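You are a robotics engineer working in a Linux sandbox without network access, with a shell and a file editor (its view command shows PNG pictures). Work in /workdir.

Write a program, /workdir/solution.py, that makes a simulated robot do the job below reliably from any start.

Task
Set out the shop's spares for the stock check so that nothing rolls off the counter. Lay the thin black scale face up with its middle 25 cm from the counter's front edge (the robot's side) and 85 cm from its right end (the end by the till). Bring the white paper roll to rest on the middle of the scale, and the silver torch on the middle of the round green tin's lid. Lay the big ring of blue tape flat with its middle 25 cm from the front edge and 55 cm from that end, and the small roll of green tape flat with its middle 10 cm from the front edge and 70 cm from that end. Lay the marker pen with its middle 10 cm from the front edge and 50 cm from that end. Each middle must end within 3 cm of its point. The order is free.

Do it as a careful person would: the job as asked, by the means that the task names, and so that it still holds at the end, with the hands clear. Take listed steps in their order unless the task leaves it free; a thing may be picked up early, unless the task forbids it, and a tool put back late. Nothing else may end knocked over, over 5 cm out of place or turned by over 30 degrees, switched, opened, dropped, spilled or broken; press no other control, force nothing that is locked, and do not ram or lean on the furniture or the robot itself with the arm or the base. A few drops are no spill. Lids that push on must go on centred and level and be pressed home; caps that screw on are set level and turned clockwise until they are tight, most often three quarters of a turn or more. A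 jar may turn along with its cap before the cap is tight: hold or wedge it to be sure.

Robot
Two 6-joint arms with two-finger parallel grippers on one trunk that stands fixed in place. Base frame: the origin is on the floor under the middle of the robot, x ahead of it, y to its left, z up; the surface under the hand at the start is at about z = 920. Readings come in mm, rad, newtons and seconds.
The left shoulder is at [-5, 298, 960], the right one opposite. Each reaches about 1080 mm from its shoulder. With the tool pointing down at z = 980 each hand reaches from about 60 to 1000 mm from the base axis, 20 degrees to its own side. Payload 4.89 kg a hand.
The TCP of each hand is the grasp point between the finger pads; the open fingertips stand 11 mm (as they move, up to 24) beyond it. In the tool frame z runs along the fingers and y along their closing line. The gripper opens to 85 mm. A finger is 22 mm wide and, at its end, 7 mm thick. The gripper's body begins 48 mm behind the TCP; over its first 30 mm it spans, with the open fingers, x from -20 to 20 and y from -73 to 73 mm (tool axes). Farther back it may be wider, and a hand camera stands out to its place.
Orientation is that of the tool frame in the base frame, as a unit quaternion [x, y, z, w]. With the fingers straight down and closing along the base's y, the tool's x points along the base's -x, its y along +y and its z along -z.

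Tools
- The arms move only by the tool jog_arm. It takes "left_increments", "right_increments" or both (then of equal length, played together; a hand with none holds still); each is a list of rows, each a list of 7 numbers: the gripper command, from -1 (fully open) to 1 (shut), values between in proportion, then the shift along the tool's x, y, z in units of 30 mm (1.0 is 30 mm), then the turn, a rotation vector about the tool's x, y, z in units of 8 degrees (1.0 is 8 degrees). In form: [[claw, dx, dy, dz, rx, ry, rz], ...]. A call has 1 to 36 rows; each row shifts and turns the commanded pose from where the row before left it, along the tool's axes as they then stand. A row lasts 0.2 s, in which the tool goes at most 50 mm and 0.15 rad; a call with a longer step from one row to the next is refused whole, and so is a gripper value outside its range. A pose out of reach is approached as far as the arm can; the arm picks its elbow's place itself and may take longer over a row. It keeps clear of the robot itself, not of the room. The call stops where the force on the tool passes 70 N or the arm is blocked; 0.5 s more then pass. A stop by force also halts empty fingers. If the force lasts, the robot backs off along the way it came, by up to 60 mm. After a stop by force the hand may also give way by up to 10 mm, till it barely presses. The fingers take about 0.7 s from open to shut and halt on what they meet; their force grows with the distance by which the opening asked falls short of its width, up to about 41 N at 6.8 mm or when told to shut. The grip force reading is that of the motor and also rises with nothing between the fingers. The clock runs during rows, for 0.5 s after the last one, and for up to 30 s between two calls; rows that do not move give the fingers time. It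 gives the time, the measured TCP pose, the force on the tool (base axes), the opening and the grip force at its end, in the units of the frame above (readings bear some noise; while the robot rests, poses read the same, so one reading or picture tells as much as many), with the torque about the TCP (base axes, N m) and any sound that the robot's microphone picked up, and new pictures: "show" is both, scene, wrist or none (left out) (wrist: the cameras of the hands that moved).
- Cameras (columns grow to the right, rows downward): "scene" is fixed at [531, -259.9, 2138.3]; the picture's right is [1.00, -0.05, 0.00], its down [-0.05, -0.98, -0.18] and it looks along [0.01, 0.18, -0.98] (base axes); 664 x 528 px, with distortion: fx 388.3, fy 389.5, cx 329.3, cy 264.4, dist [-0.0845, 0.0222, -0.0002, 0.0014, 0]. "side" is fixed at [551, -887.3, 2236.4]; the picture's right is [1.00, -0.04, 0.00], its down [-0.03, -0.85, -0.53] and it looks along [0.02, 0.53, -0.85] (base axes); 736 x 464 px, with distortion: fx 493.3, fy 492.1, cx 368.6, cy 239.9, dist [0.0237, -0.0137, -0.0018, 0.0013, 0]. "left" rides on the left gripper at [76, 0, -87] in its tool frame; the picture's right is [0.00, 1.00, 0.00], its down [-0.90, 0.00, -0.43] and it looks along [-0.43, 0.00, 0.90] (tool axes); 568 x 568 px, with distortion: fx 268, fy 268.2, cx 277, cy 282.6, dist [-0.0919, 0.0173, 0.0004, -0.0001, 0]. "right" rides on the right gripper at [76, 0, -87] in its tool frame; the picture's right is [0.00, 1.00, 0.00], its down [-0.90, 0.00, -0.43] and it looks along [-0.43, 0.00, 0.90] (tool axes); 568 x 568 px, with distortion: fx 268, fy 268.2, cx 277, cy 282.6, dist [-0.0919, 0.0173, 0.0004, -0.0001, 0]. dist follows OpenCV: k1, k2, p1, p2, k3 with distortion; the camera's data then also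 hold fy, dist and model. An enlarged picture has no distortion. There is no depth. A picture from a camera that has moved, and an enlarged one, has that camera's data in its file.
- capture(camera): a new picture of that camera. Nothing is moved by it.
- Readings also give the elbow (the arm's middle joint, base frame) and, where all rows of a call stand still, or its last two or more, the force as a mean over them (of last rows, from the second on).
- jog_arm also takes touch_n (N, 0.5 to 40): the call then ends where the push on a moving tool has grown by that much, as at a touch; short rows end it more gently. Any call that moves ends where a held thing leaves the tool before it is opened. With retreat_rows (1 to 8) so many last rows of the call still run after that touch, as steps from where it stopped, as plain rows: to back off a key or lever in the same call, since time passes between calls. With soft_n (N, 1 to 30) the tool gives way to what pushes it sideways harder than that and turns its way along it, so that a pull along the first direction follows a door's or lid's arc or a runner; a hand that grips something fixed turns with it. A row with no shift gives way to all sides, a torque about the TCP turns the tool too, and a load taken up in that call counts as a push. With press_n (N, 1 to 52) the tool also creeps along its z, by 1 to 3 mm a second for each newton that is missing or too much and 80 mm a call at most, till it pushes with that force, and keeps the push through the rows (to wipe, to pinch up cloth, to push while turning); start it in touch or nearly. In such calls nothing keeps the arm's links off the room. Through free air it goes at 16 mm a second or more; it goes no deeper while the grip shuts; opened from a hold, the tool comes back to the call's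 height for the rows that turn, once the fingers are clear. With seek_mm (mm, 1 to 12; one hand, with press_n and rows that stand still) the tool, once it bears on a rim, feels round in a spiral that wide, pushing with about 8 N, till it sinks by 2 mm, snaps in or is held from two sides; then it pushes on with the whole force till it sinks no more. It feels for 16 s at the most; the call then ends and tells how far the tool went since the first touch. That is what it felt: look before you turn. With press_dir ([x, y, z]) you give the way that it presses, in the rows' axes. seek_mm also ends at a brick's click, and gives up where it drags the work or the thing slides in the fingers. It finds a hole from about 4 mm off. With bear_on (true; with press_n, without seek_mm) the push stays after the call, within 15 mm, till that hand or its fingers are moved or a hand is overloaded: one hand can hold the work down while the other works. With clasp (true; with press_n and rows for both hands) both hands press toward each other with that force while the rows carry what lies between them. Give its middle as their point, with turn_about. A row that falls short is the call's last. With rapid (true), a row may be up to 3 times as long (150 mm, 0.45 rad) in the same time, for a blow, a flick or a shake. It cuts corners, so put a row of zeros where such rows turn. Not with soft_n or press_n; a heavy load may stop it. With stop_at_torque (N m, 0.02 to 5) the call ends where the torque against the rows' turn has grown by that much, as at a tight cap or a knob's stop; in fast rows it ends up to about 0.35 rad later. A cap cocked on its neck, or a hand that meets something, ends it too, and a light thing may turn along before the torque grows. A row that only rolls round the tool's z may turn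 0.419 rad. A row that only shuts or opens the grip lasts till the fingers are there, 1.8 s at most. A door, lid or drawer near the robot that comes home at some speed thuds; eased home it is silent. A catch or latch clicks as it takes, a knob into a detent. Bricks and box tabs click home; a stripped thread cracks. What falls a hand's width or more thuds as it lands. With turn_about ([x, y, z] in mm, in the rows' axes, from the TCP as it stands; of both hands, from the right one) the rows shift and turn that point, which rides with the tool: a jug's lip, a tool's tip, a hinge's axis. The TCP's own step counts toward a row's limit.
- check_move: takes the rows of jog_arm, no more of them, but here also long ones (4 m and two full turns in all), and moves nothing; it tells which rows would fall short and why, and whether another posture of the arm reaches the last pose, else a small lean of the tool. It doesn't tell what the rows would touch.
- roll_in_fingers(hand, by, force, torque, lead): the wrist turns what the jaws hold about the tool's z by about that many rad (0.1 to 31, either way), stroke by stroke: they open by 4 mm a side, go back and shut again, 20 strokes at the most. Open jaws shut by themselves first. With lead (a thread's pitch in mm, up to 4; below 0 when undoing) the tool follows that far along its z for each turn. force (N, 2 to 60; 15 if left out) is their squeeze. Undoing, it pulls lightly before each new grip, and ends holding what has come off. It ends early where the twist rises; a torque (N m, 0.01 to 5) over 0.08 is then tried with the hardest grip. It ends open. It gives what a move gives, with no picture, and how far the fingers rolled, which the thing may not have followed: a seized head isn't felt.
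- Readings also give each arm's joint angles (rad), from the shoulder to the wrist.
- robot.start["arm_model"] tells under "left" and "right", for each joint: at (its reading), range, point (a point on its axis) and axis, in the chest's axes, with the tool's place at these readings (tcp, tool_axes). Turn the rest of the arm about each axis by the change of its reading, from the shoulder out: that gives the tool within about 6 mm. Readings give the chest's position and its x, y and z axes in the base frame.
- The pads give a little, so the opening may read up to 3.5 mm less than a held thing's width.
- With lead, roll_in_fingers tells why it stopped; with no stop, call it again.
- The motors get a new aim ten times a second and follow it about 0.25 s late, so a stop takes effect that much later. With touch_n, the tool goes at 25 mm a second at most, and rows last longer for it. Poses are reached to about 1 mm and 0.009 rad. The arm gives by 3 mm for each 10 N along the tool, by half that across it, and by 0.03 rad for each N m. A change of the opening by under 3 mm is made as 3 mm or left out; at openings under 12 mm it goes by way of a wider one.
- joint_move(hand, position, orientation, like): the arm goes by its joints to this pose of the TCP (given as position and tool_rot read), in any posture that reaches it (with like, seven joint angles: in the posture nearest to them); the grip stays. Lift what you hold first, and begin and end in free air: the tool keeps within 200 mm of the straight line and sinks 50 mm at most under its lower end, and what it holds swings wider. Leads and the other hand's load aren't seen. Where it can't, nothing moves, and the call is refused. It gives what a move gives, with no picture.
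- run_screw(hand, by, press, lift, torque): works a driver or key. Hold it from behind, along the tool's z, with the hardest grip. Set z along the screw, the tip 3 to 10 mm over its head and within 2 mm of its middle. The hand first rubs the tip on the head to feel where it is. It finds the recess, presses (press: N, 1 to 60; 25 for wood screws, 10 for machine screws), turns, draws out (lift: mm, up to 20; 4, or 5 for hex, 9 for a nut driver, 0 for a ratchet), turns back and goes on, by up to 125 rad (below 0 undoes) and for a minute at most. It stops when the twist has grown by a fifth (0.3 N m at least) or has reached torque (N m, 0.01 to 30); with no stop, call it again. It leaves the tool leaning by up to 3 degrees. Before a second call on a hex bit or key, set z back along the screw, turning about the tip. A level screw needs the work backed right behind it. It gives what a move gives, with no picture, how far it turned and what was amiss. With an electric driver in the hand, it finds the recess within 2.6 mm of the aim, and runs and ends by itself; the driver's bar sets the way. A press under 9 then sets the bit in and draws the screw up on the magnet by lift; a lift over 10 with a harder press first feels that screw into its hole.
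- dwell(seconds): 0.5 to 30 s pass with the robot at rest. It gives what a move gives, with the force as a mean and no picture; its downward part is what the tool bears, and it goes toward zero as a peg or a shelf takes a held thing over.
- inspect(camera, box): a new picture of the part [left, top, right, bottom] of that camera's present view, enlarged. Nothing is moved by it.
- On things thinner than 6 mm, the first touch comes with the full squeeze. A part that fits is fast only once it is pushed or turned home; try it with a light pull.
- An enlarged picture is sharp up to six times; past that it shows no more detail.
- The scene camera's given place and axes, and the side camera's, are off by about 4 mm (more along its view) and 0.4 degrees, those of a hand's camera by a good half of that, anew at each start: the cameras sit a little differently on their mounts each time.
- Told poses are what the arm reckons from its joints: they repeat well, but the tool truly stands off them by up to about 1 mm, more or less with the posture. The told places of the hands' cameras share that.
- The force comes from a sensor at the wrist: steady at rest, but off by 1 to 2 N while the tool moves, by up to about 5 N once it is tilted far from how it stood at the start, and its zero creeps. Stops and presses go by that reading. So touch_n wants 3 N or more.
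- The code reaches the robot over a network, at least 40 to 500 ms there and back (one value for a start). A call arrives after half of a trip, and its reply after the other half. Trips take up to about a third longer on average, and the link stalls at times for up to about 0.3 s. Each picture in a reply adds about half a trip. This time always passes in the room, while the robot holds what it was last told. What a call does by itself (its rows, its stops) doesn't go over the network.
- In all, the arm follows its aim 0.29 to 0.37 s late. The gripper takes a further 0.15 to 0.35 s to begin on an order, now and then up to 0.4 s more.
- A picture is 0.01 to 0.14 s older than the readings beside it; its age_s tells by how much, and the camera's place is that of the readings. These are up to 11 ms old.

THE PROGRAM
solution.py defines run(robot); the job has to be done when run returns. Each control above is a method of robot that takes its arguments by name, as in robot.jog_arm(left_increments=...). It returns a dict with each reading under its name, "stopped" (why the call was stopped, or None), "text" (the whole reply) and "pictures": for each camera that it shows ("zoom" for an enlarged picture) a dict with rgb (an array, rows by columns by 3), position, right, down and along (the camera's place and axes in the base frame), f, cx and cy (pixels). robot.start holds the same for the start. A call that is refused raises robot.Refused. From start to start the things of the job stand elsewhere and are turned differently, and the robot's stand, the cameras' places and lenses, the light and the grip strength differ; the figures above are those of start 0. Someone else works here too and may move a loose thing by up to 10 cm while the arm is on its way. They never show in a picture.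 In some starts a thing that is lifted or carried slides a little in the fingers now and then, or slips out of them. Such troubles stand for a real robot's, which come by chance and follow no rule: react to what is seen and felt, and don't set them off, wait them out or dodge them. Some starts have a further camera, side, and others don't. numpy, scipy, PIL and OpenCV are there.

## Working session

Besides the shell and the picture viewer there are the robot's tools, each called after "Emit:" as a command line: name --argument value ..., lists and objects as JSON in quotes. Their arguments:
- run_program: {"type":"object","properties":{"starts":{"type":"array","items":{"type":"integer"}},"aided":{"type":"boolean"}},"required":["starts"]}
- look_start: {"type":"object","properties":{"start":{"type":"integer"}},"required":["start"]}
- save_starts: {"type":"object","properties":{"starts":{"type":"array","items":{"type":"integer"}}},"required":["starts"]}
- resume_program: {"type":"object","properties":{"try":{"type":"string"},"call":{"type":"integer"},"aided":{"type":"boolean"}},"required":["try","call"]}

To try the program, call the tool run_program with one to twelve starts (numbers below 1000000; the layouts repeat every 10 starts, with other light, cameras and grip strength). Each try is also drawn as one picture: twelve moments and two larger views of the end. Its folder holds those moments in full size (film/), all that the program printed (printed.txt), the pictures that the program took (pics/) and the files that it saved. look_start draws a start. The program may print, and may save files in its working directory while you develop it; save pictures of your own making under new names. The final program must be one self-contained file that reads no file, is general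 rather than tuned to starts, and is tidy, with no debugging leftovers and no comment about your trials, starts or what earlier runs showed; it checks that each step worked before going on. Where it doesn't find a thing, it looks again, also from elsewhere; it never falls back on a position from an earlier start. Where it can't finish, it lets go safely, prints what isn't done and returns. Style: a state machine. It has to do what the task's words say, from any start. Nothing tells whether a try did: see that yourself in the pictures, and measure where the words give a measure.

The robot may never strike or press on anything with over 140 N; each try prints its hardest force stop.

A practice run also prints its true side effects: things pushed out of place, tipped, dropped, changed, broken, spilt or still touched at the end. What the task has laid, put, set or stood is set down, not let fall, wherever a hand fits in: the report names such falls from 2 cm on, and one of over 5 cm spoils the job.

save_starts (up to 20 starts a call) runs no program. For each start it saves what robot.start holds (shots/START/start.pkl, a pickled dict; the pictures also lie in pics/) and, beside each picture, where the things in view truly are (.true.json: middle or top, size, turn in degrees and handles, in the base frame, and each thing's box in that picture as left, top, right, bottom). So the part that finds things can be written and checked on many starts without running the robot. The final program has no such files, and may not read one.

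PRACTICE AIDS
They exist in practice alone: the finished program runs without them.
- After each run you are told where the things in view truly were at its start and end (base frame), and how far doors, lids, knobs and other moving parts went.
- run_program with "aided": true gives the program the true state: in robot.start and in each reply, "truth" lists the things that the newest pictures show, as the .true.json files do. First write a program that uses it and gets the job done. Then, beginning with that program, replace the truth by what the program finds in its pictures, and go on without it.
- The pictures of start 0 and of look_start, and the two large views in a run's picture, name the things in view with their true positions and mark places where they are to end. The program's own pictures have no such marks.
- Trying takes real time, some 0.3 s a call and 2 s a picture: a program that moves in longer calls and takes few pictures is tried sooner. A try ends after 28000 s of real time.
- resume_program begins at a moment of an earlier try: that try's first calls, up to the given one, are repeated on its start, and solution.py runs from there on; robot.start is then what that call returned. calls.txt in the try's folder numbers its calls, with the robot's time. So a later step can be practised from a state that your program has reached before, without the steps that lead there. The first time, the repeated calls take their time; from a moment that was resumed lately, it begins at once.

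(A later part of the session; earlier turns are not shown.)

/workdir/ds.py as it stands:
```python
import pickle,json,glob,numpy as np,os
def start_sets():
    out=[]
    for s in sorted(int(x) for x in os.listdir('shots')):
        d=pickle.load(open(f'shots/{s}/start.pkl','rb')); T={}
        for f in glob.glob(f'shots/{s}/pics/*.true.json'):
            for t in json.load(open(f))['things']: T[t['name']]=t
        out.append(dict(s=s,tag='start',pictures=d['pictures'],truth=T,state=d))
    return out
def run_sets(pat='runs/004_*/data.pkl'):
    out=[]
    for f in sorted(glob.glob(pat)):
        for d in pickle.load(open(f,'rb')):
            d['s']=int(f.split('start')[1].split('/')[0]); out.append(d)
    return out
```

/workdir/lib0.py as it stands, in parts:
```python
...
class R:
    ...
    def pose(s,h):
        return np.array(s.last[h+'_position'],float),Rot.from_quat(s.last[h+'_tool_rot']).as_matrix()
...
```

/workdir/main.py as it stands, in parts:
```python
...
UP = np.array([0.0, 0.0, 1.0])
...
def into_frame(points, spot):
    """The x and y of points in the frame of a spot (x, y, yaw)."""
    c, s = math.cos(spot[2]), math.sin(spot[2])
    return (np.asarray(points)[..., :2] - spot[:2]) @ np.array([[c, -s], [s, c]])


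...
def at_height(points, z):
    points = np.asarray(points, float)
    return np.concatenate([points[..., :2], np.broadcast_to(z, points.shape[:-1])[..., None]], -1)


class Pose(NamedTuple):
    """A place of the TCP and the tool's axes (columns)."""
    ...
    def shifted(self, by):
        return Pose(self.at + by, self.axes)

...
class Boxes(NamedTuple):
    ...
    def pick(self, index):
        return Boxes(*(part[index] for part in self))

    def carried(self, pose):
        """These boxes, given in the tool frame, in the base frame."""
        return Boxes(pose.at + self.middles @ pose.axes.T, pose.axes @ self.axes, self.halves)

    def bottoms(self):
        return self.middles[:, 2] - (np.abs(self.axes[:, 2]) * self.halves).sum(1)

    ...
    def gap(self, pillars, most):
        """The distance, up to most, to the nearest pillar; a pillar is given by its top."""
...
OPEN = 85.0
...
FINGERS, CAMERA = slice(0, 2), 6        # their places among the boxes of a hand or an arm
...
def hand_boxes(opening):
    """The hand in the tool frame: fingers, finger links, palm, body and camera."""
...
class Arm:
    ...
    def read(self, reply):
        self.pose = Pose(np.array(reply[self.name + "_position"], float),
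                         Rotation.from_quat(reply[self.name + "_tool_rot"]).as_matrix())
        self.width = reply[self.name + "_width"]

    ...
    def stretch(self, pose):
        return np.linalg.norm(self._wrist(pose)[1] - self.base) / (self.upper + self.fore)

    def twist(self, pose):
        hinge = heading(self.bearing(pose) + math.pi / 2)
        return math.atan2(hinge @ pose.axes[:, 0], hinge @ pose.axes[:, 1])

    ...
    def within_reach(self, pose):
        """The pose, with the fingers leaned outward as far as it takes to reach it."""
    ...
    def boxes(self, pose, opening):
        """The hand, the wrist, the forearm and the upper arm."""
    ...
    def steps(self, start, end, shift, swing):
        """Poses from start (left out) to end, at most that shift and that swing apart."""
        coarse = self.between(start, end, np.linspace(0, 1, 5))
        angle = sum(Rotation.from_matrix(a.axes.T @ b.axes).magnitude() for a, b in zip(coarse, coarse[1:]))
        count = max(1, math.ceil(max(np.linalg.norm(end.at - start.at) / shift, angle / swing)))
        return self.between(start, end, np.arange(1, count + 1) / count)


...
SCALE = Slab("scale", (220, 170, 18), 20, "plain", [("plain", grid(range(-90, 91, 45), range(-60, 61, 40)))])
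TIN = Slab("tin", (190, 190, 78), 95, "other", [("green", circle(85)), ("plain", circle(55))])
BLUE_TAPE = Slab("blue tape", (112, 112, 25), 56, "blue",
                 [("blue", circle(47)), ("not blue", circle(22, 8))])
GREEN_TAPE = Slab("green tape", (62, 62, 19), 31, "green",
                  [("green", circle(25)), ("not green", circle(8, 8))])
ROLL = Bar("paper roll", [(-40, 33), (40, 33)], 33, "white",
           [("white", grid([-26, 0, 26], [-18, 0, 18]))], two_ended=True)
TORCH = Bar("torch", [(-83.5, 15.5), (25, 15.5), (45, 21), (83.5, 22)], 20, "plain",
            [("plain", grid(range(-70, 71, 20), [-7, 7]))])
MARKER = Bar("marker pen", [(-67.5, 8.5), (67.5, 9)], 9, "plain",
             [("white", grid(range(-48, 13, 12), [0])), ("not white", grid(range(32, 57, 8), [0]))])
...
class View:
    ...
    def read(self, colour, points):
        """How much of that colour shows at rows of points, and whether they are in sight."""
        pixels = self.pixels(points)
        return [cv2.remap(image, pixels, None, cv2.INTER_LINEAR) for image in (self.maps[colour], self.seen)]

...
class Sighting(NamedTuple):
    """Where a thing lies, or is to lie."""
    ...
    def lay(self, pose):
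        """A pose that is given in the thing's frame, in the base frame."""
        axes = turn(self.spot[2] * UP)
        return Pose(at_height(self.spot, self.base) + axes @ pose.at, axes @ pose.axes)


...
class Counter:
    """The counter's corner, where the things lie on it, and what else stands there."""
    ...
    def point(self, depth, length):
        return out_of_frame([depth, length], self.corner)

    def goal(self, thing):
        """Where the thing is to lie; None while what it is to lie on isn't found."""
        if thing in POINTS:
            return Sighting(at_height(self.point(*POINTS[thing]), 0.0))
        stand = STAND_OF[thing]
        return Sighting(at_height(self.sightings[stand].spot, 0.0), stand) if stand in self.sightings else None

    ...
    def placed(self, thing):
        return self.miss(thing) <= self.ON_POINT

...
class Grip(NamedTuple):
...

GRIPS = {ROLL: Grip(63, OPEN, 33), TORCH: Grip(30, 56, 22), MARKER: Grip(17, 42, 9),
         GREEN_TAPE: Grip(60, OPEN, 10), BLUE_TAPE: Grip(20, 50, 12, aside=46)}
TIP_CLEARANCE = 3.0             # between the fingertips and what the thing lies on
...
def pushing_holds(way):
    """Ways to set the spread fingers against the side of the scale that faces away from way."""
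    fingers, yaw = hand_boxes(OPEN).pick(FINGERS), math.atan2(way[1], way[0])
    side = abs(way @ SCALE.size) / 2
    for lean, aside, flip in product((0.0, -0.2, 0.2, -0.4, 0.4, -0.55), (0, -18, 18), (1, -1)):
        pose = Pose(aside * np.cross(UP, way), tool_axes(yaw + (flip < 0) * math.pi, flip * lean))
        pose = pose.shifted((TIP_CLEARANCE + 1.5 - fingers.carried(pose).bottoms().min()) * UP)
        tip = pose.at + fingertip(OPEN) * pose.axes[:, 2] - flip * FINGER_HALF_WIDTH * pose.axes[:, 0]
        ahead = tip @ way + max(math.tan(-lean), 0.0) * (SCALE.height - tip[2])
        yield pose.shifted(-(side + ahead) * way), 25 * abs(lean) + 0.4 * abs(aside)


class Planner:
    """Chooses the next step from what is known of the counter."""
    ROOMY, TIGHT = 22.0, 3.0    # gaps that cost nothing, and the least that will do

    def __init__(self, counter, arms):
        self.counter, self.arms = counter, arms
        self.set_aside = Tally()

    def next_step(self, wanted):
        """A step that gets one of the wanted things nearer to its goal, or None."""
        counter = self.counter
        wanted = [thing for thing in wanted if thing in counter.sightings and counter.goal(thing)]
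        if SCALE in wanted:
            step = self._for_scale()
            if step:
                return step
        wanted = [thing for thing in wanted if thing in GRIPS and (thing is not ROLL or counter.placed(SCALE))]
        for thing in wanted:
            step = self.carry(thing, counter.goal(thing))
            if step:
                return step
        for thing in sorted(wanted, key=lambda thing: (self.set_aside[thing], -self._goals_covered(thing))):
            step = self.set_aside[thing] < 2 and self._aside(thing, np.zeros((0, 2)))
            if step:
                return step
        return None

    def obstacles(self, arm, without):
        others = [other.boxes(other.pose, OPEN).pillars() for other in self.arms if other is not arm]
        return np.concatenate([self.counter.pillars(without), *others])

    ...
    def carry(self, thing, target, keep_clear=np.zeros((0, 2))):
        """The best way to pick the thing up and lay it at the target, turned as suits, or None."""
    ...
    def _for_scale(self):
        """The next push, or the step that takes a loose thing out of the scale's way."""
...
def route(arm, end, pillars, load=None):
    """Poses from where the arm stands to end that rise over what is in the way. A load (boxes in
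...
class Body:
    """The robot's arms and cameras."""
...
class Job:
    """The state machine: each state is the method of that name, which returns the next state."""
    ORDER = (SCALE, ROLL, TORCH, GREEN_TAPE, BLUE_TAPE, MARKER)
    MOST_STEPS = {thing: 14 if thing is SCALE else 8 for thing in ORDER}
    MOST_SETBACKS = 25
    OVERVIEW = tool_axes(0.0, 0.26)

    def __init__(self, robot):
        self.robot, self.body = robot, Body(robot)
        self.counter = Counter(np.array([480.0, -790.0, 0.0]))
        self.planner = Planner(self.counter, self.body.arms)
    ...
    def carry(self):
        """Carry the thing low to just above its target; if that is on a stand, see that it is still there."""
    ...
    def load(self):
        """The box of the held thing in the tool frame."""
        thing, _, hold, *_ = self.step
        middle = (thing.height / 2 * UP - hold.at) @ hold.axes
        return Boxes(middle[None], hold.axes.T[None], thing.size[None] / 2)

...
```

View /workdir/my/a.png

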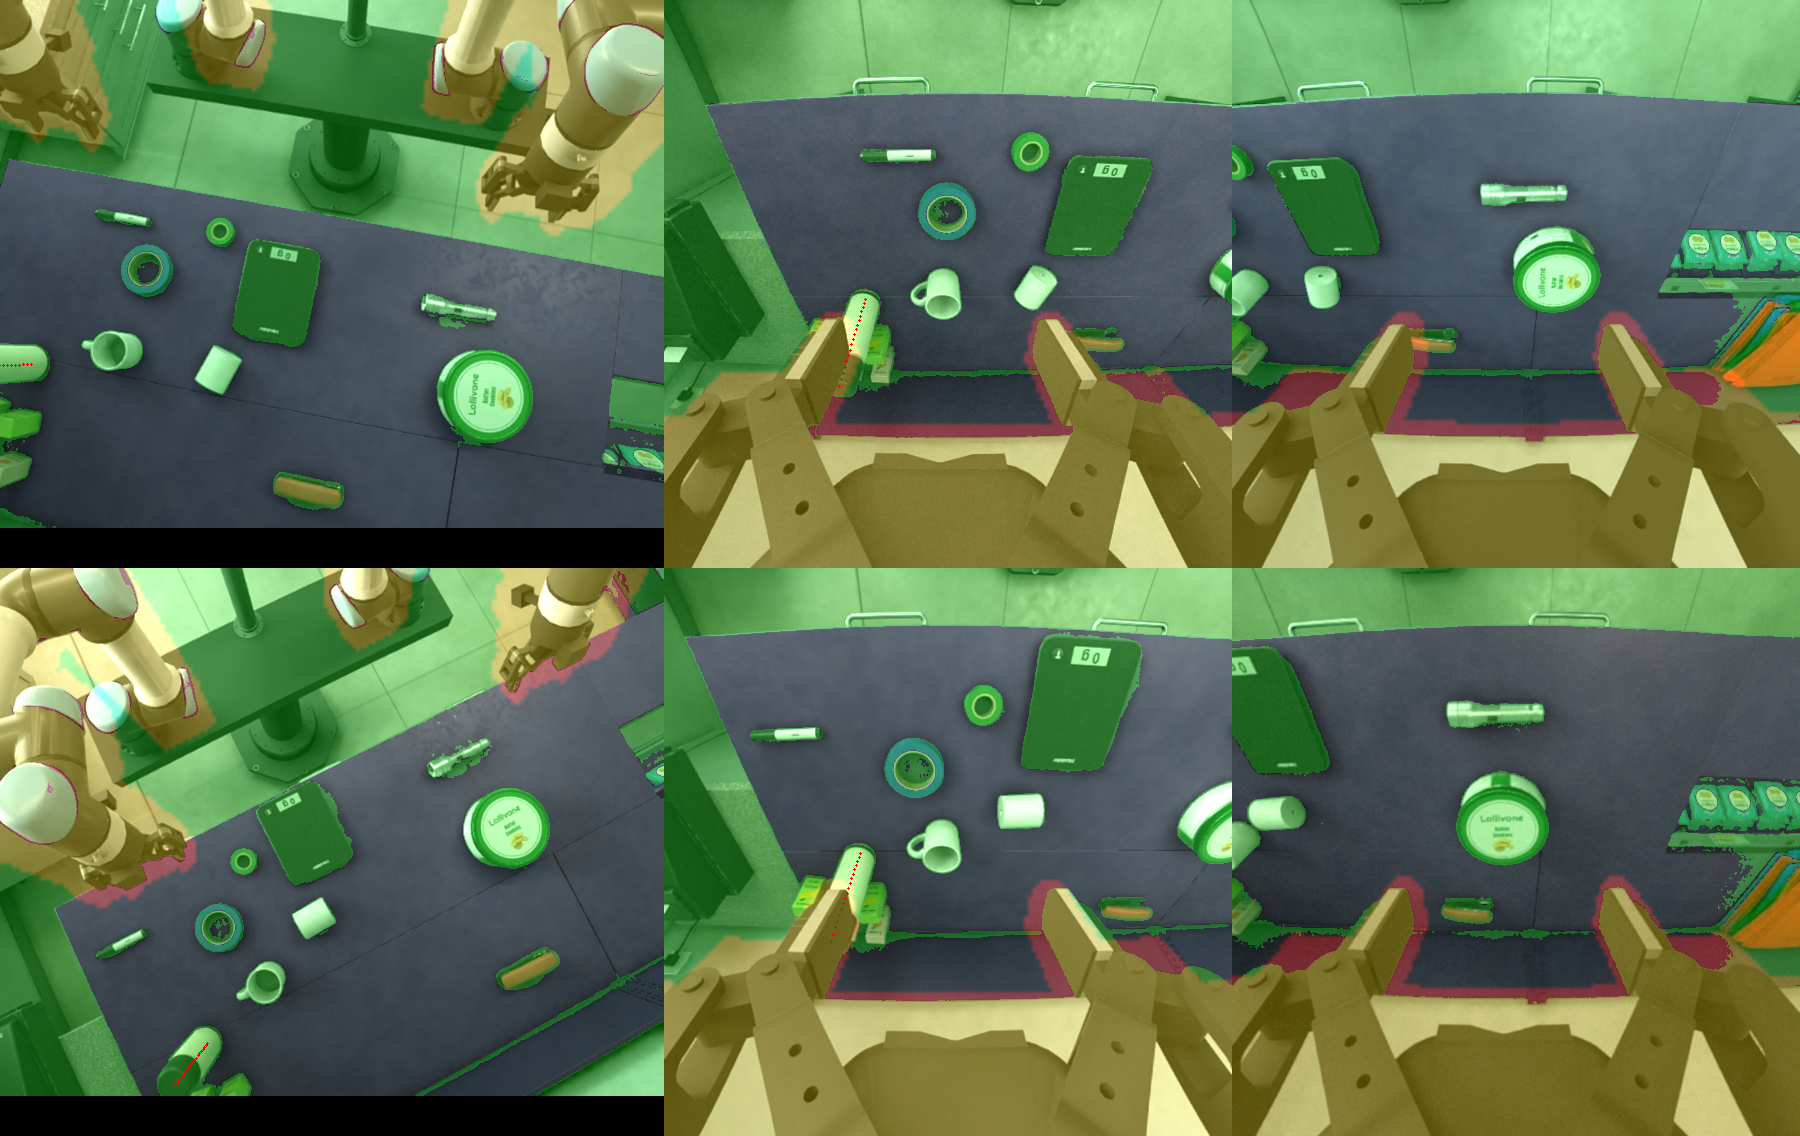

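```bash
cd /workdir && sed -i 's/tops = np.where(standing \& (empty == 0) \& (filled > 0), levels/tops = np.where(standing \& (empty == 0), levels/' src/p5_counter.py && cat src/p[1-9]*.py > main.py; python t5.py | tail -10; cat > t7.py <<'E'
# dry run of the planner with perfect execution
from t1 import *
import sys
np.set_printoptions(precision=2,suppress=True,linewidth=200)
store=pickle.load(open('my/store.pkl','rb'))
BY={t.name:t for t in M.THINGS}
def dry(c,S,cl,verbose=True,routes=True):
    C=M.Counter(c); C.clutter=cl
    for n,sp in S.items(): C.sightings[BY[n]]=M.Sighting(sp)
    def park():
        for a,l in zip(arms,(1150,420)): a.pose=a.within_reach(M.Pose(M.at_height(C.point(100,l),1380.),M.Job.OVERVIEW)); a.width=85
    P=M.Planner(C,arms); n=0
    for n in range(16):
        park(); t=time.time()
        st=P.next_step([th for th in M.Job.ORDER if not C.placed(th)])
        if st is None: break
        dt=time.time()-t
        a=st.arm; s0=C.sightings[st.thing]; p0=s0.lay(st.hold); p1=st.target.lay(st.hold)
        op=85 if st.thing is M.SCALE else M.GRIPS[st.thing].opening
        g=[a.boxes(p,op).gap(P.obstacles(a,(st.thing,s.stand)),40) for p,s in((p0,s0),(p1,st.target))]
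        extra=''
        if st.way is None and routes:
            a.pose=p0; a.width=M.GRIPS[st.thing].width; J=M.Job.__new__(M.Job); J.step=st; t=time.time()
            R=M.route(a,p1.shifted(16*M.UP),P.obstacles(a,[st.thing]),J.load())
            extra=f'rows {len(R)} maxrise {max(p.at[2] for p in R)-p0.at[2]:.0f} {time.time()-t:.1f}s'
        if verbose: print(f'   {st.thing.name:11s}{a.name:6s} to {M.into_frame(st.target.spot,c).round()} way {st.way} lean {math.acos(-p0.axes[2,2]):.2f} tw {a.twist(p0):.2f} {a.twist(p1):.2f} st {a.stretch(p0):.2f} {a.stretch(p1):.2f} gap {g[0]:.0f} {g[1]:.0f} z {p0.at[2]:.0f} {dt:.1f}s',extra)
        C.sightings[st.thing]=st.target
    return n,[th.name for th in M.Job.ORDER if not C.placed(th)]
if __name__=='__main__':
    for s,(c,S,cl) in store.items():
        print(s); print('  ',dry(c,S,cl))
E
python t7.py
```

```text
20 [654-694,874-1004] h76 [364-474,344-454] h121 [434-694,64-254] h346
21 [364-444,344-454] h121 [444-694,24-254] h346
22 [664-674,874-884] h102 [364-464,334-454] h121 [434-694,24-254] h346
23 [564-624,824-954] h76 [364-454,344-454] h136 [434-694,154-254] h346
24 [654-694,904-994] h76 [364-464,334-454] h121 [434-694,24-264] h346
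25 [364-444,364-454] h121 [434-694,104-254] h346
26 [654-694,894-1024] h106 [364-454,354-454] h121 [434-694,44-254] h346
27 [684-694,914-934] h16 [584-634,834-954] h78 [364-444,354-454] h136 [424-694,154-254] h346
28 [644-694,924-1064] h76 [364-444,364-454] h136 [434-694,124-254] h346
29 [354-444,364-454] h121 [434-694,154-254] h346
20
   scale      left   to [251. 806.] way [1. 0. 0.] lean 0.00 tw -0.48 -0.41 st 0.59 0.67 gap 40 40 z 935 0.4s 
   scale      left   to [250. 850.] way [0. 1. 0.] lean 0.55 tw 1.21 1.28 st 0.73 0.71 gap 29 40 z 939 0.7s 
   paper roll left   to [250. 850.] way None lean 0.20 tw 0.16 0.35 st 0.92 0.71 gap 40 40 z 953 0.2s rows 14 maxrise 34 0.2s
   torch      left   to [ 290. 1117.] way None lean 0.00 tw -1.62 -1.43 st 0.48 0.77 gap 40 40 z 946 0.1s rows 29 maxrise 94 0.1s
   green tape right  to [100. 700.] way None lean 0.00 tw -0.08 0.06 st 0.59 0.66 gap 40 40 z 942 0.2s rows 7 maxrise 16 0.0s
   blue tape  right  to [250. 550.] way None lean 0.00 tw -0.09 0.22 st 0.64 0.75 gap 40 40 z 947 0.1s rows 12 maxrise 16 0.0s
   marker pen right  to [100. 500.] way None lean 0.00 tw 1.13 1.66 st 0.69 0.55 gap 40 40 z 947 0.1s rows 20 maxrise 16 0.1s
   (7, [])
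21
   scale      right  to [249. 743.] way [1. 0. 0.] lean 0.00 tw 0.51 0.44 st 0.60 0.68 gap 40 40 z 935 0.3s 
   scale      right  to [250. 850.] way [0. 1. 0.] lean 0.20 tw -1.27 -1.12 st 0.77 0.83 gap 33 40 z 937 0.5s 
   paper roll right  to [250. 850.] way None lean 0.00 tw -1.76 -1.36 st 0.69 0.88 gap 40 40 z 953 0.5s rows 18 maxrise 34 0.1s
   torch      left   to [ 328. 1391.] way None lean 0.00 tw -1.84 -1.14 st 0.54 0.83 gap 40 40 z 946 0.2s rows 37 maxrise 94 0.1s
   green tape right  to [100. 700.] way None lean 0.00 tw -0.37 -0.02 st 0.55 0.62 gap 40 40 z 942 0.3s rows 12 maxrise 16 0.1s
   blue tape  right  to [250. 550.] way None lean 0.00 tw -0.22 0.14 st 0.55 0.72 gap 40 40 z 947 0.1s rows 14 maxrise 16 0.1s
   marker pen right  to [100. 500.] way None lean 0.00 tw 0.76 1.57 st 0.57 0.53 gap 40 40 z 947 0.0s rows 23 maxrise 16 0.1s
   (7, [])
22
   scale      left   to [249. 990.] way [1. 0. 0.] lean 0.00 tw -0.21 -0.16 st 0.50 0.64 gap 40 40 z 935 0.1s 
   scale      left   to [250. 850.] way [-0. -1. -0.] lean 0.00 tw -1.56 -1.76 st 0.74 0.79 gap 40 40 z 935 0.0s 
   paper roll right  to [250. 850.] way None lean 0.00 tw -1.36 -1.09 st 0.78 0.93 gap 40 40 z 953 0.5s rows 14 maxrise 34 0.1s
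   torch      left   to [ 299. 1366.] way None lean 0.00 tw -1.13 -1.17 st 0.52 0.85 gap 40 40 z 946 0.2s rows 26 maxrise 94 0.1s
   green tape right  to [100. 700.] way None lean 0.00 tw -0.33 -0.05 st 0.60 0.67 gap 40 40 z 942 0.3s rows 11 maxrise 16 0.0s
   blue tape  right  to [250. 550.] way None lean 0.00 tw -0.26 0.13 st 0.68 0.78 gap 40 40 z 947 0.1s rows 15 maxrise 16 0.1s
   marker pen right  to [100. 500.] way None lean 0.00 tw 1.02 1.56 st 0.77 0.58 gap 40 40 z 947 0.1s rows 22 maxrise 16 0.1s
   (7, [])
23
   scale      left   to [227. 790.] way [-0. -1. -0.] lean 0.00 tw -1.56 -1.85 st 0.72 0.79 gap 40 40 z 935 1.1s 
   scale      right  to [250. 790.] way [1. 0. 0.] lean 0.00 tw 0.47 0.46 st 0.73 0.76 gap 19 34 z 935 0.8s 
   scale      right  to [250. 850.] way [0. 1. 0.] lean 0.00 tw -1.30 -1.23 st 0.82 0.85 gap 32 40 z 935 0.5s 
   paper roll right  to [250. 850.] way None lean 0.20 tw 1.37 1.71 st 0.85 0.86 gap 40 40 z 953 0.4s rows 17 maxrise 34 0.1s
   torch      left   to [ 267. 1406.] way None lean 0.00 tw -1.81 -1.12 st 0.59 0.83 gap 40 40 z 946 0.2s rows 30 maxrise 94 0.1s
   green tape right  to [100. 700.] way None lean 0.00 tw -0.23 -0.05 st 0.61 0.67 gap 40 40 z 942 0.3s rows 8 maxrise 16 0.0s
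   blue tape  right  to [250. 550.] way None lean 0.00 tw 0.04 0.13 st 0.72 0.78 gap 40 40 z 947 0.1s rows 6 maxrise 16 0.0s
   marker pen right  to [100. 500.] way None lean 0.00 tw 1.18 1.57 st 0.50 0.58 gap 40 40 z 947 0.1s rows 12 maxrise 16 0.0s
   (8, [])
24
   scale      left   to [250. 888.] way [-1. -0. -0.] lean 0.40 tw -0.26 -0.29 st 0.95 0.86 gap 40 40 z 939 0.2s 
   scale      left   to [250. 850.] way [-0. -1. -0.] lean 0.00 tw 1.37 1.32 st 0.80 0.81 gap 40 40 z 935 0.0s 
   paper roll right  to [250. 850.] way None lean 0.00 tw 0.83 1.20 st 0.79 0.89 gap 40 40 z 953 0.2s rows 17 maxrise 34 0.1s
   torch      left   to [ 298. 1225.] way None lean 0.40 tw -1.69 -1.03 st 0.63 0.77 gap 18 40 z 949 0.4s rows 14 maxrise 94 0.1s
   green tape right  to [100. 700.] way None lean 0.00 tw -0.01 0.26 st 0.57 0.64 gap 40 40 z 942 0.2s rows 10 maxrise 16 0.0s
   blue tape  right  to [250. 550.] way None lean 0.00 tw -0.15 0.06 st 0.69 0.76 gap 40 40 z 947 0.1s rows 10 maxrise 16 0.0s
   marker pen right  to [100. 500.] way None lean 0.00 tw 1.18 1.48 st 0.81 0.57 gap 40 40 z 947 0.1s rows 18 maxrise 16 0.1s
   (7, [])
25
   scale      right  to [150. 849.] way [0. 1. 0.] lean 0.00 tw -1.19 -1.12 st 0.75 0.79 gap 40 40 z 935 0.9s 
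   scale      left   to [250. 850.] way [1. 0. 0.] lean 0.00 tw -0.37 -0.31 st 0.59 0.69 gap 40 40 z 935 0.1s 
   paper roll right  to [250. 850.] way None lean 0.20 tw -1.32 -1.01 st 0.87 0.91 gap 40 40 z 953 0.4s rows 16 maxrise 34 0.1s
   torch      left   to [ 370. 1284.] way None lean 0.00 tw -1.38 -1.27 st 0.67 0.92 gap 40 40 z 946 0.5s rows 24 maxrise 94 0.1s
   green tape right  to [100. 700.] way None lean 0.00 tw -0.22 0.03 st 0.61 0.70 gap 40 40 z 942 0.4s rows 10 maxrise 16 0.0s
   blue tape  right  to [250. 550.] way None lean 0.00 tw -0.18 -0.06 st 0.69 0.79 gap 40 40 z 947 0.1s rows 15 maxrise 16 0.1s
   marker pen right  to [100. 500.] way None lean 0.00 tw 1.33 1.67 st 0.56 0.60 gap 40 40 z 947 0.1s rows 11 maxrise 16 0.0s
   (7, [])
26
   scale      right  to [165. 850.] way [0. 1. 0.] lean 0.00 tw 1.49 1.89 st 0.64 0.74 gap 24 40 z 935 0.1s 
   scale      left   to [250. 850.] way [1. 0. 0.] lean 0.00 tw -0.51 -0.45 st 0.67 0.75 gap 40 40 z 935 0.1s 
   paper roll right  to [250. 850.] way None lean 0.20 tw 0.20 0.02 st 0.82 0.83 gap 40 40 z 953 0.2s rows 17 maxrise 34 0.1s
   torch      left   to [ 276. 1150.] way None lean 0.00 tw 1.49 1.60 st 0.56 0.82 gap 40 40 z 946 0.2s rows 24 maxrise 94 0.1s
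   green tape right  to [100. 700.] way None lean 0.00 tw -0.18 0.26 st 0.54 0.64 gap 40 40 z 942 0.1s rows 14 maxrise 16 0.1s
   blue tape  right  to [250. 550.] way None lean 0.00 tw -0.35 0.06 st 0.68 0.76 gap 40 40 z 947 0.1s rows 18 maxrise 32 0.1s
   marker pen right  to [100. 500.] way None lean 0.20 tw 1.21 1.36 st 0.80 0.57 gap 28 40 z 949 0.2s rows 15 maxrise 16 0.1s
   (7, [])
27
   scale      right  to [203. 851.] way [0. 1. 0.] lean 0.00 tw -1.34 -1.18 st 0.74 0.80 gap 40 40 z 935 0.4s 
   scale      left   to [250. 850.] way [1. 0. 0.] lean 0.00 tw -0.38 -0.35 st 0.67 0.71 gap 40 40 z 935 0.1s 
   paper roll right  to [250. 850.] way None lean 0.40 tw 0.50 -0.02 st 0.87 0.80 gap 40 40 z 953 0.3s rows 16 maxrise 34 0.1s
   torch      left   to [ 342. 1222.] way None lean 0.00 tw -1.47 -1.40 st 0.65 0.88 gap 22 40 z 946 0.3s rows 20 maxrise 94 0.1s
   green tape right  to [100. 700.] way None lean 0.00 tw -0.25 -0.05 st 0.60 0.67 gap 40 40 z 942 0.4s rows 9 maxrise 16 0.0s
   blue tape  right  to [250. 550.] way None lean 0.00 tw -0.05 0.13 st 0.70 0.78 gap 40 40 z 947 0.1s rows 9 maxrise 16 0.0s
   marker pen right  to [100. 500.] way None lean 0.00 tw 1.25 1.57 st 0.56 0.58 gap 40 40 z 947 0.1s rows 11 maxrise 16 0.0s
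   (7, [])
28
   scale      right  to [123. 852.] way [0. 1. 0.] lean 0.00 tw -1.43 -1.11 st 0.57 0.68 gap 40 40 z 935 0.1s 
   scale      left   to [250. 850.] way [1. 0. 0.] lean 0.00 tw -0.49 -0.39 st 0.56 0.67 gap 40 40 z 935 0.1s 
   paper roll right  to [250. 850.] way None lean 0.00 tw -1.53 -1.17 st 0.80 0.88 gap 40 40 z 953 0.4s rows 17 maxrise 34 0.1s
   torch      left   to [ 343. 1104.] way None lean 0.00 tw -1.54 -1.54 st 0.56 0.83 gap 40 40 z 946 0.2s rows 15 maxrise 94 0.1s
   green tape right  to [100. 700.] way None lean 0.00 tw -0.02 0.38 st 0.54 0.62 gap 40 40 z 942 0.2s rows 13 maxrise 16 0.1s
   blue tape  right  to [250. 550.] way None lean 0.00 tw -0.15 0.14 st 0.66 0.72 gap 40 40 z 947 0.1s rows 12 maxrise 16 0.0s
   marker pen right  to [100. 500.] way None lean 0.00 tw 0.90 1.56 st 0.64 0.53 gap 40 40 z 947 0.0s rows 21 maxrise 16 0.1s
   (7, [])
29
   scale      right  to [231. 850.] way [0. 1. 0.] lean 0.00 tw -1.40 -1.24 st 0.82 0.88 gap 40 40 z 935 0.4s 
   scale      left   to [250. 850.] way [1. 0. 0.] lean 0.00 tw -0.36 -0.35 st 0.75 0.77 gap 40 40 z 935 0.1s 
   paper roll right  to [250. 850.] way None lean 0.40 tw -0.59 -0.22 st 0.90 0.85 gap 28 40 z 953 0.1s rows 19 maxrise 34 0.1s
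   torch      left   to [ 343. 1348.] way None lean 0.20 tw -1.26 -0.21 st 0.56 0.89 gap 40 40 z 948 0.5s rows 30 maxrise 94 0.1s
   green tape right  to [100. 700.] way None lean 0.00 tw -0.04 0.32 st 0.66 0.72 gap 40 40 z 942 0.1s rows 13 maxrise 16 0.0s
   blue tape  right  to [250. 550.] way None lean 0.00 tw -0.33 0.13 st 0.74 0.83 gap 40 40 z 947 0.2s rows 18 maxrise 16 0.1s
   marker pen right  to [100. 500.] way None lean 0.00 tw 0.85 1.56 st 0.62 0.64 gap 40 40 z 947 0.0s rows 22 maxrise 16 0.1s
   (7, [])
```

```bash
cd /workdir && df -h . | tail -1 && python - <<'E'
p='/workdir/src/p6_plans.py'; s=open(p).read()
i=s.index("        if SCALE in wanted:"); j=s.index("        for thing in sorted(wanted, key=lambda thing: (self.set_aside")
s=s[:i]+'''        wanted = [thing for thing in wanted if thing is not ROLL or counter.placed(SCALE)]
        for thing in wanted:
            step = self._for_scale() if thing is SCALE else self.carry(thing, counter.goal(thing))
            if step:
                return step
        wanted = [thing for thing in wanted if thing in GRIPS]
'''+s[j:]
s=s.replace("ROLL: Grip(63, OPEN, 33)","ROLL: Grip(63, OPEN, 38)").replace("ROOMY, TIGHT = 22.0, 3.0","ROOMY, TIGHT = 18.0, 3.0")
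s=s.replace('''    fingers, yaw = hand_boxes(OPEN).pick(FINGERS), math.atan2(way[1], way[0])''','''    hand, yaw = hand_boxes(OPEN), math.atan2(way[1], way[0])''')
s=s.replace('''(TIP_CLEARANCE + 1.5 - fingers.carried(pose).bottoms().min()) * UP)''','''(TIP_CLEARANCE + 1.5 - hand.carried(pose).bottoms().min()) * UP)''')
s=s.replace('''        yield pose.shifted(-(side + ahead) * way), 25 * abs(lean) + 0.4 * abs(aside)''','''        if hand.carried(pose).bottoms()[CAMERA] > SCALE.height + 15:
            yield pose.shifted(-(side + ahead) * way), 40 * abs(lean) + 0.4 * abs(aside)''')
open(p,'w').write(s)
p='/workdir/src/p8_job.py'; s=open(p).read()
s=s.replace("ORDER = (SCALE, ROLL, TORCH, GREEN_TAPE, BLUE_TAPE, MARKER)","ORDER = (TORCH, SCALE, ROLL, GREEN_TAPE, BLUE_TAPE, MARKER)")
open(p,'w').write(s)
E
cat > devwrap.py <<'E'


# ======== development wrapper ========
import pickle as _pk, time as _tm, traceback as _tb
_NAMES={TIN:'tin of butter cookies',SCALE:'kitchen scale',BLUE_TAPE:'masking tape',GREEN_TAPE:'insulating tape',ROLL:'till roll',TORCH:'torch',MARKER:'marker pen'}
_run=run
def run(robot):
    log=open('log.txt','w'); T={}; looks=[]; st={'t':0,'n':0,'state':''}
    def L(*a): print(*a,file=log,flush=True)
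    def truth(o):
        for t in o.get('truth') or []:
            n=t['name']; old=T.get(n); T[n]=t
            if n in _NAMES.values() and old and (np.linalg.norm(np.subtract(old['centre'],t['centre']))>1.8 or abs(old['yaw']-t['yaw'])>2 or abs(old['tilt']-t['tilt'])>1):
                L('        ~',n,old['centre'],'->',t['centre'],'yaw',t['yaw'],'tilt',t['tilt'])
    class P:
        Refused=robot.Refused; start=robot.start
        def jog_arm(s,**k):
            o=robot.jog_arm(**k); st['n']+=1; h='left' if 'left_increments' in k else 'right'; st['t']=o['t']
            L(f"    #{st['n']} t={o['t']} {h} rows={len(k[h+'_increments'])} touch={k.get('touch_n')} at={o[h+'_position']} w={o[h+'_width']} F={o[h+'_ft_force']}",(o['stopped'] or '')[:95],*[l for l in o['text'].split('\n') if 'sound' in l or 'short' in l or 'thud' in l])
            truth(o); return o
        def capture(s,**k):
            o=robot.capture(**k); st['n']+=1; truth(o); p=dict(o['pictures'][k['camera']]); p['rgb']=cv2.imencode('.png',p['rgb'])[1]
            st['pics'][k['camera']]=p; return o
    truth(robot.start)
    look0=Body.look; loc0=Counter.locate
    def look(s,cameras,corner,load=None):
        st['pics']={}; v=look0(s,cameras,corner,load)
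        looks.append(dict(n=st['n'],state=st['state'],pics=st['pics'],corner=corner,load=load and tuple(load),arms={a.name:(tuple(a.pose),a.width) for a in s.arms},truth=dict(T),
            known={k.name:(x.spot,x.stand and x.stand.name) for k,x in job.counter.sightings.items()},thing=job.step and job.step.thing.name))
        L(f"    #{st['n']} look {len(looks)-1}",list(cameras)); return v
    def loc(s,thing,views,**k):
        t=_tm.process_time(); r=loc0(s,thing,views,**k); x=s.sightings.get(thing); tr=T.get(_NAMES[thing])
        L(f"      {thing.name}:",x and f"{np.round(x.spot,2).tolist()} on {x.stand and x.stand.name} score {x.score:.2f} close {x.close}",x and tr and f"err {np.round(x.spot[:2]-tr['centre'][:2],1).tolist()}",f"{_tm.process_time()-t:.1f}s"); return r
    Body.look=look; Counter.locate=loc
    for s_ in State:
        def mk(f,name):
            def g(self):
                st['state']=name; L(name, self.step.thing.name if self.step and name not in('SURVEY','CHOOSE') else '')
                try: r=f(self)
                except Exception as e: L('  !!',repr(e)); raise
                if name=='FIND_COUNTER': L('  corner',self.counter.corner,'true',T.get('packing counter',{}).get('top'))
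                if name=='CHOOSE' and self.step: x=self.step; L('  step',x.thing.name,x.arm.name,np.round(x.target.spot,2),x.way,'lean %.2f'%math.acos(min(1,-x.hold.axes[2,2])))
                return r
            return g
        setattr(Job,s_.name.lower(),mk(getattr(Job,s_.name.lower()),s_.name))
    job=Job(P())
    try: job.run()
    except Exception: L(_tb.format_exc()); print(_tb.format_exc()[-600:])
    print('steps',{k.name:v for k,v in job.steps.items()},'t',st['t'])
    _pk.dump(looks,open('looks.pkl','wb'))
E
cat > build.sh <<'E'
#!/bin/sh
cd /workdir; cat src/p[1-9]*.py > main.py
if [ "$1" = dev ]; then cat main.py devwrap.py > solution.py; else cp main.py solution.py; fi
python -c "import solution"
E
chmod +x build.sh; ./build.sh dev; python t7.py | grep -v "lean 0.00" | cut -c1-150
```

```text
/dev/vda        252G  1.9G   80G   3% /
20
   paper roll left   to [250. 850.] way None lean 0.20 tw 0.16 0.35 st 0.92 0.71 gap 40 40 z 958 0.2s rows 14 maxrise 34 0.2s
   (7, [])
21
   (7, [])
22
   (7, [])
23
   paper roll right  to [250. 850.] way None lean 0.20 tw 1.37 1.71 st 0.85 0.87 gap 40 40 z 958 0.5s rows 17 maxrise 34 0.1s
   (7, [])
24
   torch      left   to [ 298. 1225.] way None lean 0.40 tw -1.69 -1.03 st 0.63 0.77 gap 18 40 z 949 0.5s rows 14 maxrise 94 0.1s
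   scale      left   to [250. 888.] way [-1. -0. -0.] lean 0.40 tw -0.26 -0.29 st 0.95 0.86 gap 40 40 z 939 0.2s 
   (7, [])
25
   paper roll right  to [250. 850.] way None lean 0.20 tw -1.32 -1.01 st 0.87 0.91 gap 40 40 z 958 0.4s rows 16 maxrise 34 0.1s
   (7, [])
26
   paper roll right  to [250. 850.] way None lean 0.20 tw 0.20 0.02 st 0.82 0.83 gap 40 40 z 958 0.2s rows 17 maxrise 34 0.1s
   marker pen right  to [100. 500.] way None lean 0.20 tw 1.21 1.36 st 0.80 0.57 gap 28 40 z 949 0.2s rows 15 maxrise 16 0.1s
   (7, [])
27
   paper roll right  to [250. 850.] way None lean 0.40 tw 0.50 -0.02 st 0.87 0.81 gap 40 40 z 958 0.3s rows 16 maxrise 34 0.1s
   (7, [])
28
   (7, [])
29
   torch      left   to [ 343. 1348.] way None lean 0.20 tw -1.26 -0.21 st 0.56 0.89 gap 40 40 z 948 0.5s rows 30 maxrise 94 0.1s
   paper roll right  to [250. 850.] way None lean 0.40 tw -0.59 -0.22 st 0.90 0.85 gap 28 40 z 958 0.2s rows 19 maxrise 34 0.2s
   (7, [])
```

Emit:
run_program --starts '[20,24,29]' --aided true

```text
start 20: the program ran to its end; ended at 510 s after 285 calls; force stops 0; side effects: none; picture: runs/006_start20/film.png
truly, at the start (base frame, mm): kitchen scale middle [596.0, 65.0, 929.0], turned -90.0 degrees; packing counter top [840.0, 25.0, 920.0], turned -90.0 degrees; till roll middle [781.0, -73.0, 953.0], turned 145.0 degrees; torch middle [473.0, 270.0, 942.0], turned -90.0 degrees; tin of butter cookies middle [718.0, 376.0, 959.0], turned -41.0 degrees; masking tape middle [643.0, -385.0, 932.0], turned -121.0 degrees; insulating tape middle [525.0, -130.0, 929.0], turned 166.0 degrees; marker pen middle [681.0, -556.0, 929.0], turned -90.0 degrees; kitchen scale tare button middle [510.0, 10.0, 939.0], slid to -0.0 (shut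 0.0, open 2.0)
truly, at the end (base frame, mm): kitchen scale middle [681.0, 108.0, 929.0], turned -90.0 degrees; packing counter top [840.0, 25.0, 920.0], turned -90.0 degrees; till roll middle [677.0, 112.0, 971.0], turned 146.0 degrees; torch middle [718.0, 376.0, 1020.0], turned -90.0 degrees; tin of butter cookies middle [718.0, 376.0, 959.0], turned -41.0 degrees; masking tape middle [680.0, -190.0, 932.0], turned -123.0 degrees; insulating tape middle [533.0, -38.0, 929.0], turned 166.0 degrees; marker pen middle [529.0, -241.0, 929.0], turned -87.0 degrees
truly, parts that move: kitchen scale tare button slides from 0 (shut) to 2 (open) mm: -0 at the start, -0 to -0 on the way, -0 at the end; cleaning drawer slides from 0 (shut) to 250 (open) mm: 0 at the start, 0 to 0 on the way, 0 at the end; spares drawer slides from 0 (shut) to 250 (open) mm: 0 at the start, 0 to 0 on the way, 0 at the end; stationery drawer slides from 0 (shut) to 250 (open) mm: 0 at the start, 0 to 0 on the way, 0 at the end; stapler arm turns from 0 (shut) to 9 (open) degrees: -0 at the start, -0 to -0 on the way, -0 at the end
GRASP: the fingers shut to 0 mm, which is not the marker pen
Not done: the torch was not found.
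steps {'torch': 1, 'scale': 2, 'paper roll': 1, 'green tape': 1, 'blue tape': 1, 'marker pen': 2} t 510.1

start 24: the program ran to its end; ended at 376 s after 202 calls; force stops 0; side effects: none; picture: runs/006_start24/film.png
truly, at the start (base frame, mm): kitchen scale middle [806.0, 46.0, 929.0], turned -90.0 degrees; packing counter top [890.0, -75.0, 920.0], turned -90.0 degrees; till roll middle [756.0, -261.0, 953.0], turned 134.0 degrees; torch middle [606.0, 345.0, 942.0], turned -90.0 degrees; tin of butter cookies middle [776.0, 386.0, 959.0], turned 63.0 degrees; masking tape middle [696.0, -430.0, 932.0], turned -95.0 degrees; insulating tape middle [573.0, -293.0, 929.0], turned -70.0 degrees; marker pen middle [781.0, -579.0, 929.0], turned -90.0 degrees
truly, at the end (base frame, mm): kitchen scale middle [734.0, 14.0, 929.0], turned -91.0 degrees; packing counter top [890.0, -75.0, 920.0], turned -90.0 degrees; till roll middle [735.0, 13.0, 971.0], turned 135.0 degrees; torch middle [777.0, 383.0, 1020.0], turned -119.0 degrees; tin of butter cookies middle [776.0, 386.0, 959.0], turned 63.0 degrees; masking tape middle [731.0, -286.0, 932.0], turned -101.0 degrees; insulating tape middle [585.0, -135.0, 929.0], turned -71.0 degrees; marker pen middle [579.0, -339.0, 929.0], turned -90.0 degrees
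truly, parts that move: cleaning drawer slides from 0 (shut) to 250 (open) mm: 0 at the start, 0 to 0 on the way, 0 at the end; spares drawer slides from 0 (shut) to 250 (open) mm: 0 at the start, 0 to 0 on the way, 0 at the end; kitchen scale tare button slides from 0 (shut) to 2 (open) mm: -0 at the start, -0 to -0 on the way, -0 at the end; stationery drawer slides from 0 (shut) to 250 (open) mm: 0 at the start, 0 to 0 on the way, 0 at the end; stapler arm turns from 0 (shut) to 9 (open) degrees: -0 at the start, -0 to -0 on the way, -0 at the end
CARRY: stopped in row 5 (left hand): the held thing left the tool; the commanded pose is now the measured one
Done: all six things were seen on their points.
steps {'torch': 2, 'scale': 2, 'paper roll': 1, 'green tape': 1, 'blue tape': 1, 'marker pen': 1} t 375.6

start 29: the program ran to its end; ended at 828 s after 345 calls; force stops 0; side effects: none; picture: runs/006_start29/film.png
truly, at the start (base frame, mm): kitchen scale middle [762.0, -66.0, 929.0], turned -90.0 degrees; packing counter top [940.0, -25.0, 920.0], turned -90.0 degrees; till roll middle [936.0, -212.0, 953.0], turned -142.0 degrees; torch middle [580.0, 504.0, 942.0], turned -90.0 degrees; tin of butter cookies middle [877.0, 565.0, 959.0], turned -4.0 degrees; masking tape middle [733.0, -548.0, 932.0], turned 117.0 degrees; insulating tape middle [655.0, -303.0, 929.0], turned 87.0 degrees; marker pen middle [569.0, -676.0, 929.0], turned -90.0 degrees; kitchen scale tare button middle [676.0, -121.0, 939.0], slid to -0.0 (shut 0.0, open 2.0); cleaning drawer middle [642.0, -470.0, 828.0], slid to 0.0 (shut 0.0, open 250.0)
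truly, at the end (base frame, mm): kitchen scale middle [762.0, 55.0, 929.0], turned -90.0 degrees; packing counter top [940.0, -25.0, 920.0], turned -90.0 degrees; till roll middle [936.0, -212.0, 953.0], turned -142.0 degrees; torch middle [879.0, 563.0, 1020.0], turned -151.0 degrees; tin of butter cookies middle [877.0, 565.0, 959.0], turned -4.0 degrees; masking tape middle [779.0, -245.0, 932.0], turned 113.0 degrees; insulating tape middle [630.0, -95.0, 929.0], turned 87.0 degrees; marker pen middle [627.0, -297.0, 929.0], turned -90.0 degrees
truly, parts that move: kitchen scale tare button slides from 0 (shut) to 2 (open) mm: -0 at the start, -0 to -0 on the way, -0 at the end; cleaning drawer slides from 0 (shut) to 250 (open) mm: 0 at the start, 0 to 0 on the way, 0 at the end; spares drawer slides from 0 (shut) to 250 (open) mm: 0 at the start, 0 to 0 on the way, 0 at the end; stationery drawer slides from 0 (shut) to 250 (open) mm: 0 at the start, 0 to 0 on the way, 0 at the end
APPROACH: the paper roll is not where it was
APPROACH: the paper roll is not where it was
APPROACH: the paper roll is not where it was
APPROACH: the paper roll is not where it was
APPROACH: the paper roll is not where it was
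APPROACH: the paper roll is not where it was
APPROACH: the paper roll is not where it was
APPROACH: the paper roll is not where it was
Not done: the paper roll is not on its point.
steps {'torch': 1, 'scale': 1, 'paper roll': 8, 'green tape': 1, 'blue tape': 1, 'marker pen': 1} t 827.6
```

```bash
cd /workdir && sed -n 1,75p runs/006_start24/log.txt | cut -c1-230
```

```text
FIND_COUNTER 
    #1 t=3.1 left rows=12 touch=None at=[580.1, 360.5, 1380.0] w=85.3 F=[-0.1, -0.3, 0.0] 
    #2 t=5.4 right rows=8 touch=None at=[579.9, -369.4, 1380.5] w=85.3 F=[0.6, 0.0, -0.7] 
    #4 look 0 ['left', 'right']
    #5 t=9.2 right rows=12 touch=None at=[570.6, -658.2, 1219.5] w=85.3 F=[-0.3, 0.7, 0.0] 
    #6 look 1 ['right']
  corner [ 4.78e+02 -8.35e+02 -4.00e-03] true [890.0, -75.0, 920.0]
SURVEY 
    #7 t=11.3 left rows=5 touch=None at=[582.5, 314.4, 1380.4] w=85.3 F=[-0.4, 0.6, 0.2] 
    #8 t=14.2 right rows=11 touch=None at=[579.4, -414.4, 1379.8] w=85.3 F=[0.0, 0.6, -0.1] 
    #12 look 2 ['scene', 'right', 'left', 'side']
      tin: [777.07, 384.74, 0.0] on None score 0.92 close False err [1.1, -1.3] 0.1s
      scale: [810.0, 47.25, -0.01] on None score 0.66 close False err [4.0, 1.2] 1.9s
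      blue tape: [692.7, -427.79, 0.0] on None score 0.66 close False err [-3.3, 2.2] 0.1s
      green tape: [571.63, -290.8, 0.0] on None score 0.62 close False err [-1.4, 2.2] 0.1s
      paper roll: [754.9, -261.85, 2.34] on None score 0.69 close False err [-1.1, -0.8] 1.1s
      torch: [608.34, 343.9, 4.72] on None score 0.68 close False err [2.3, -1.1] 3.1s
      marker pen: [776.95, -575.52, 4.71] on None score 0.62 close False err [-4.0, 3.5] 1.9s
CHOOSE 
  step torch left [777.07 384.74   4.2 ] None lean 0.40
APPROACH torch
    #13 t=25.6 left rows=3 touch=None at=[582.4, 314.6, 1380.4] w=56.4 F=[0.2, 0.1, 0.3] 
    #14 t=29.6 left rows=16 touch=None at=[609.0, 285.3, 1101.4] w=56.4 F=[-0.3, 0.2, 0.5] 
    #15 look 3 ['left']
      torch: [609.39, 345.88, 4.74] on None score 0.64 close True err [3.4, 0.9] 0.2s
    #16 t=31.8 left rows=6 touch=None at=[611.0, 301.6, 1014.1] w=56.4 F=[0.0, 0.0, 0.8] 
    #17 look 4 ['left']
      torch: [608.09, 348.2, 4.74] on None score 0.65 close True err [2.1, 3.2] 0.2s
GRASP torch
    #18 t=33.4 left rows=3 touch=None at=[609.2, 309.3, 998.1] w=56.4 F=[-0.2, 0.0, 0.4] 
    #19 t=36.5 left rows=12 touch=4.0 at=[608.7, 330.1, 948.6] w=56.4 F=[-0.3, -0.4, 0.8] 
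    #20 t=38.4 left rows=3 touch=None at=[608.6, 330.1, 948.7] w=29.6 F=[-0.2, -0.3, 1.1] 
        ~ torch [606.0, 345.0, 942.0] -> [608.0, 345.0, 942.0] yaw -90.0 tilt 0
CARRY torch
    #21 t=39.9 left rows=15 touch=None at=[624.8, 333.6, 1037.0] w=0.0 F=[-0.9, -0.1, 0.4] stopped in row 5 (left hand): the held thing left the tool; the commanded pose is now the measu
        ~ torch [608.0, 345.0, 942.0] -> [611.0, 348.0, 942.0] yaw -90.0 tilt 0
  !! Setback('stopped in row 5 (left hand): the held thing left the tool; the commanded pose is now the measured one')
RECOVER torch
    #22 t=41.8 left rows=6 touch=None at=[624.7, 333.7, 1120.1] w=0.0 F=[0.0, 0.1, -0.1] 
SURVEY 
    #23 t=45.5 left rows=15 touch=None at=[581.8, 314.6, 1379.8] w=0.0 F=[0.2, 0.6, -0.3] 
    #27 look 5 ['scene', 'right', 'left', 'side']
      tin: [777.19, 384.95, 0.0] on None score 1.05 close False err [1.2, -1.0] 0.0s
      scale: [809.86, 47.31, -0.01] on None score 0.79 close False err [3.9, 1.3] 2.0s
      blue tape: [692.61, -427.7, 0.0] on None score 0.81 close False err [-3.4, 2.3] 0.1s
      green tape: [571.55, -290.71, 0.0] on None score 0.77 close False err [-1.5, 2.3] 0.1s
      paper roll: [754.72, -261.69, 2.34] on None score 0.83 close False err [-1.3, -0.7] 1.1s
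      torch: [608.09, 348.2, 4.74] on None score 0.65 close True err [-2.9, 0.2] 3.2s
      marker pen: [776.79, -575.14, 4.7] on None score 0.72 close False err [-4.2, 3.9] 1.9s
CHOOSE 
  step torch left [777.19 384.95   4.21] None lean 0.40
APPROACH torch
    #28 t=57.1 left rows=3 touch=None at=[581.8, 314.6, 1379.7] w=56.4 F=[0.3, 0.3, -0.4] 
    #29 t=61.1 left rows=16 touch=None at=[608.8, 289.9, 1101.5] w=56.4 F=[-0.3, 0.1, 0.7] 
    #30 look 6 ['left']
      torch: [614.86, 349.53, 4.74] on None score 0.77 close True err [3.9, 1.5] 0.2s
    #31 t=63.3 left rows=6 touch=None at=[616.4, 304.7, 1013.7] w=56.4 F=[-0.2, -0.2, 0.4] 
    #32 look 7 ['left']
      torch: [613.33, 352.94, 4.73] on None score 0.63 close True err [2.3, 4.9] 0.2s
GRASP torch
    #33 t=64.9 left rows=3 touch=None at=[614.1, 314.5, 998.2] w=56.4 F=[0.0, -0.2, 0.6] 
    #34 t=68.0 left rows=12 touch=4.0 at=[613.7, 335.3, 949.0] w=56.4 F=[-0.2, -0.3, 0.6] 
    #35 t=69.7 left rows=3 touch=None at=[613.7, 335.3, 949.2] w=29.6 F=[-0.4, -0.3, 0.5] 
        ~ torch [611.0, 348.0, 942.0] -> [614.0, 348.0, 942.0] yaw -90.0 tilt 0
CARRY torch
    #36 t=73.2 left rows=14 touch=None at=[769.0, 368.7, 1042.2] w=29.6 F=[-0.3, 0.1, -2.3] 
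        ~ torch [614.0, 348.0, 942.0] -> [776.0, 380.0, 1035.0] yaw -119.0 tilt 3
    #40 look 8 ['scene', 'right', 'left', 'side']
      tin: [777.61, 386.9, 0.0] on None score 0.69 close True err [1.6, 0.9] 0.0s
SET_DOWN torch
    #41 t=75.0 left rows=2 touch=None at=[768.7, 371.0, 1041.0] w=29.6 F=[-0.4, -0.4, -1.7] 
        ~ torch [776.0, 380.0, 1035.0] -> [776.0, 382.0, 1033.0] yaw -119.0 tilt 3
    #42 t=77.6 left rows=19 touch=3.0 at=[769.6, 371.8, 1028.7] w=29.6 F=[0.2, 0.2, -1.8] stopped in row 10 (left hand): the force on the tool changed by as much as was asked; the comma
        ~ torch [776.0, 382.0, 1033.0] -> [776.0, 383.0, 1021.0] yaw -119.0 tilt 3
    #43 t=79.3 left rows=3 touch=None at=[769.7, 371.8, 1028.9] w=34.7 F=[0.0, 0.2, 0.1] 
```

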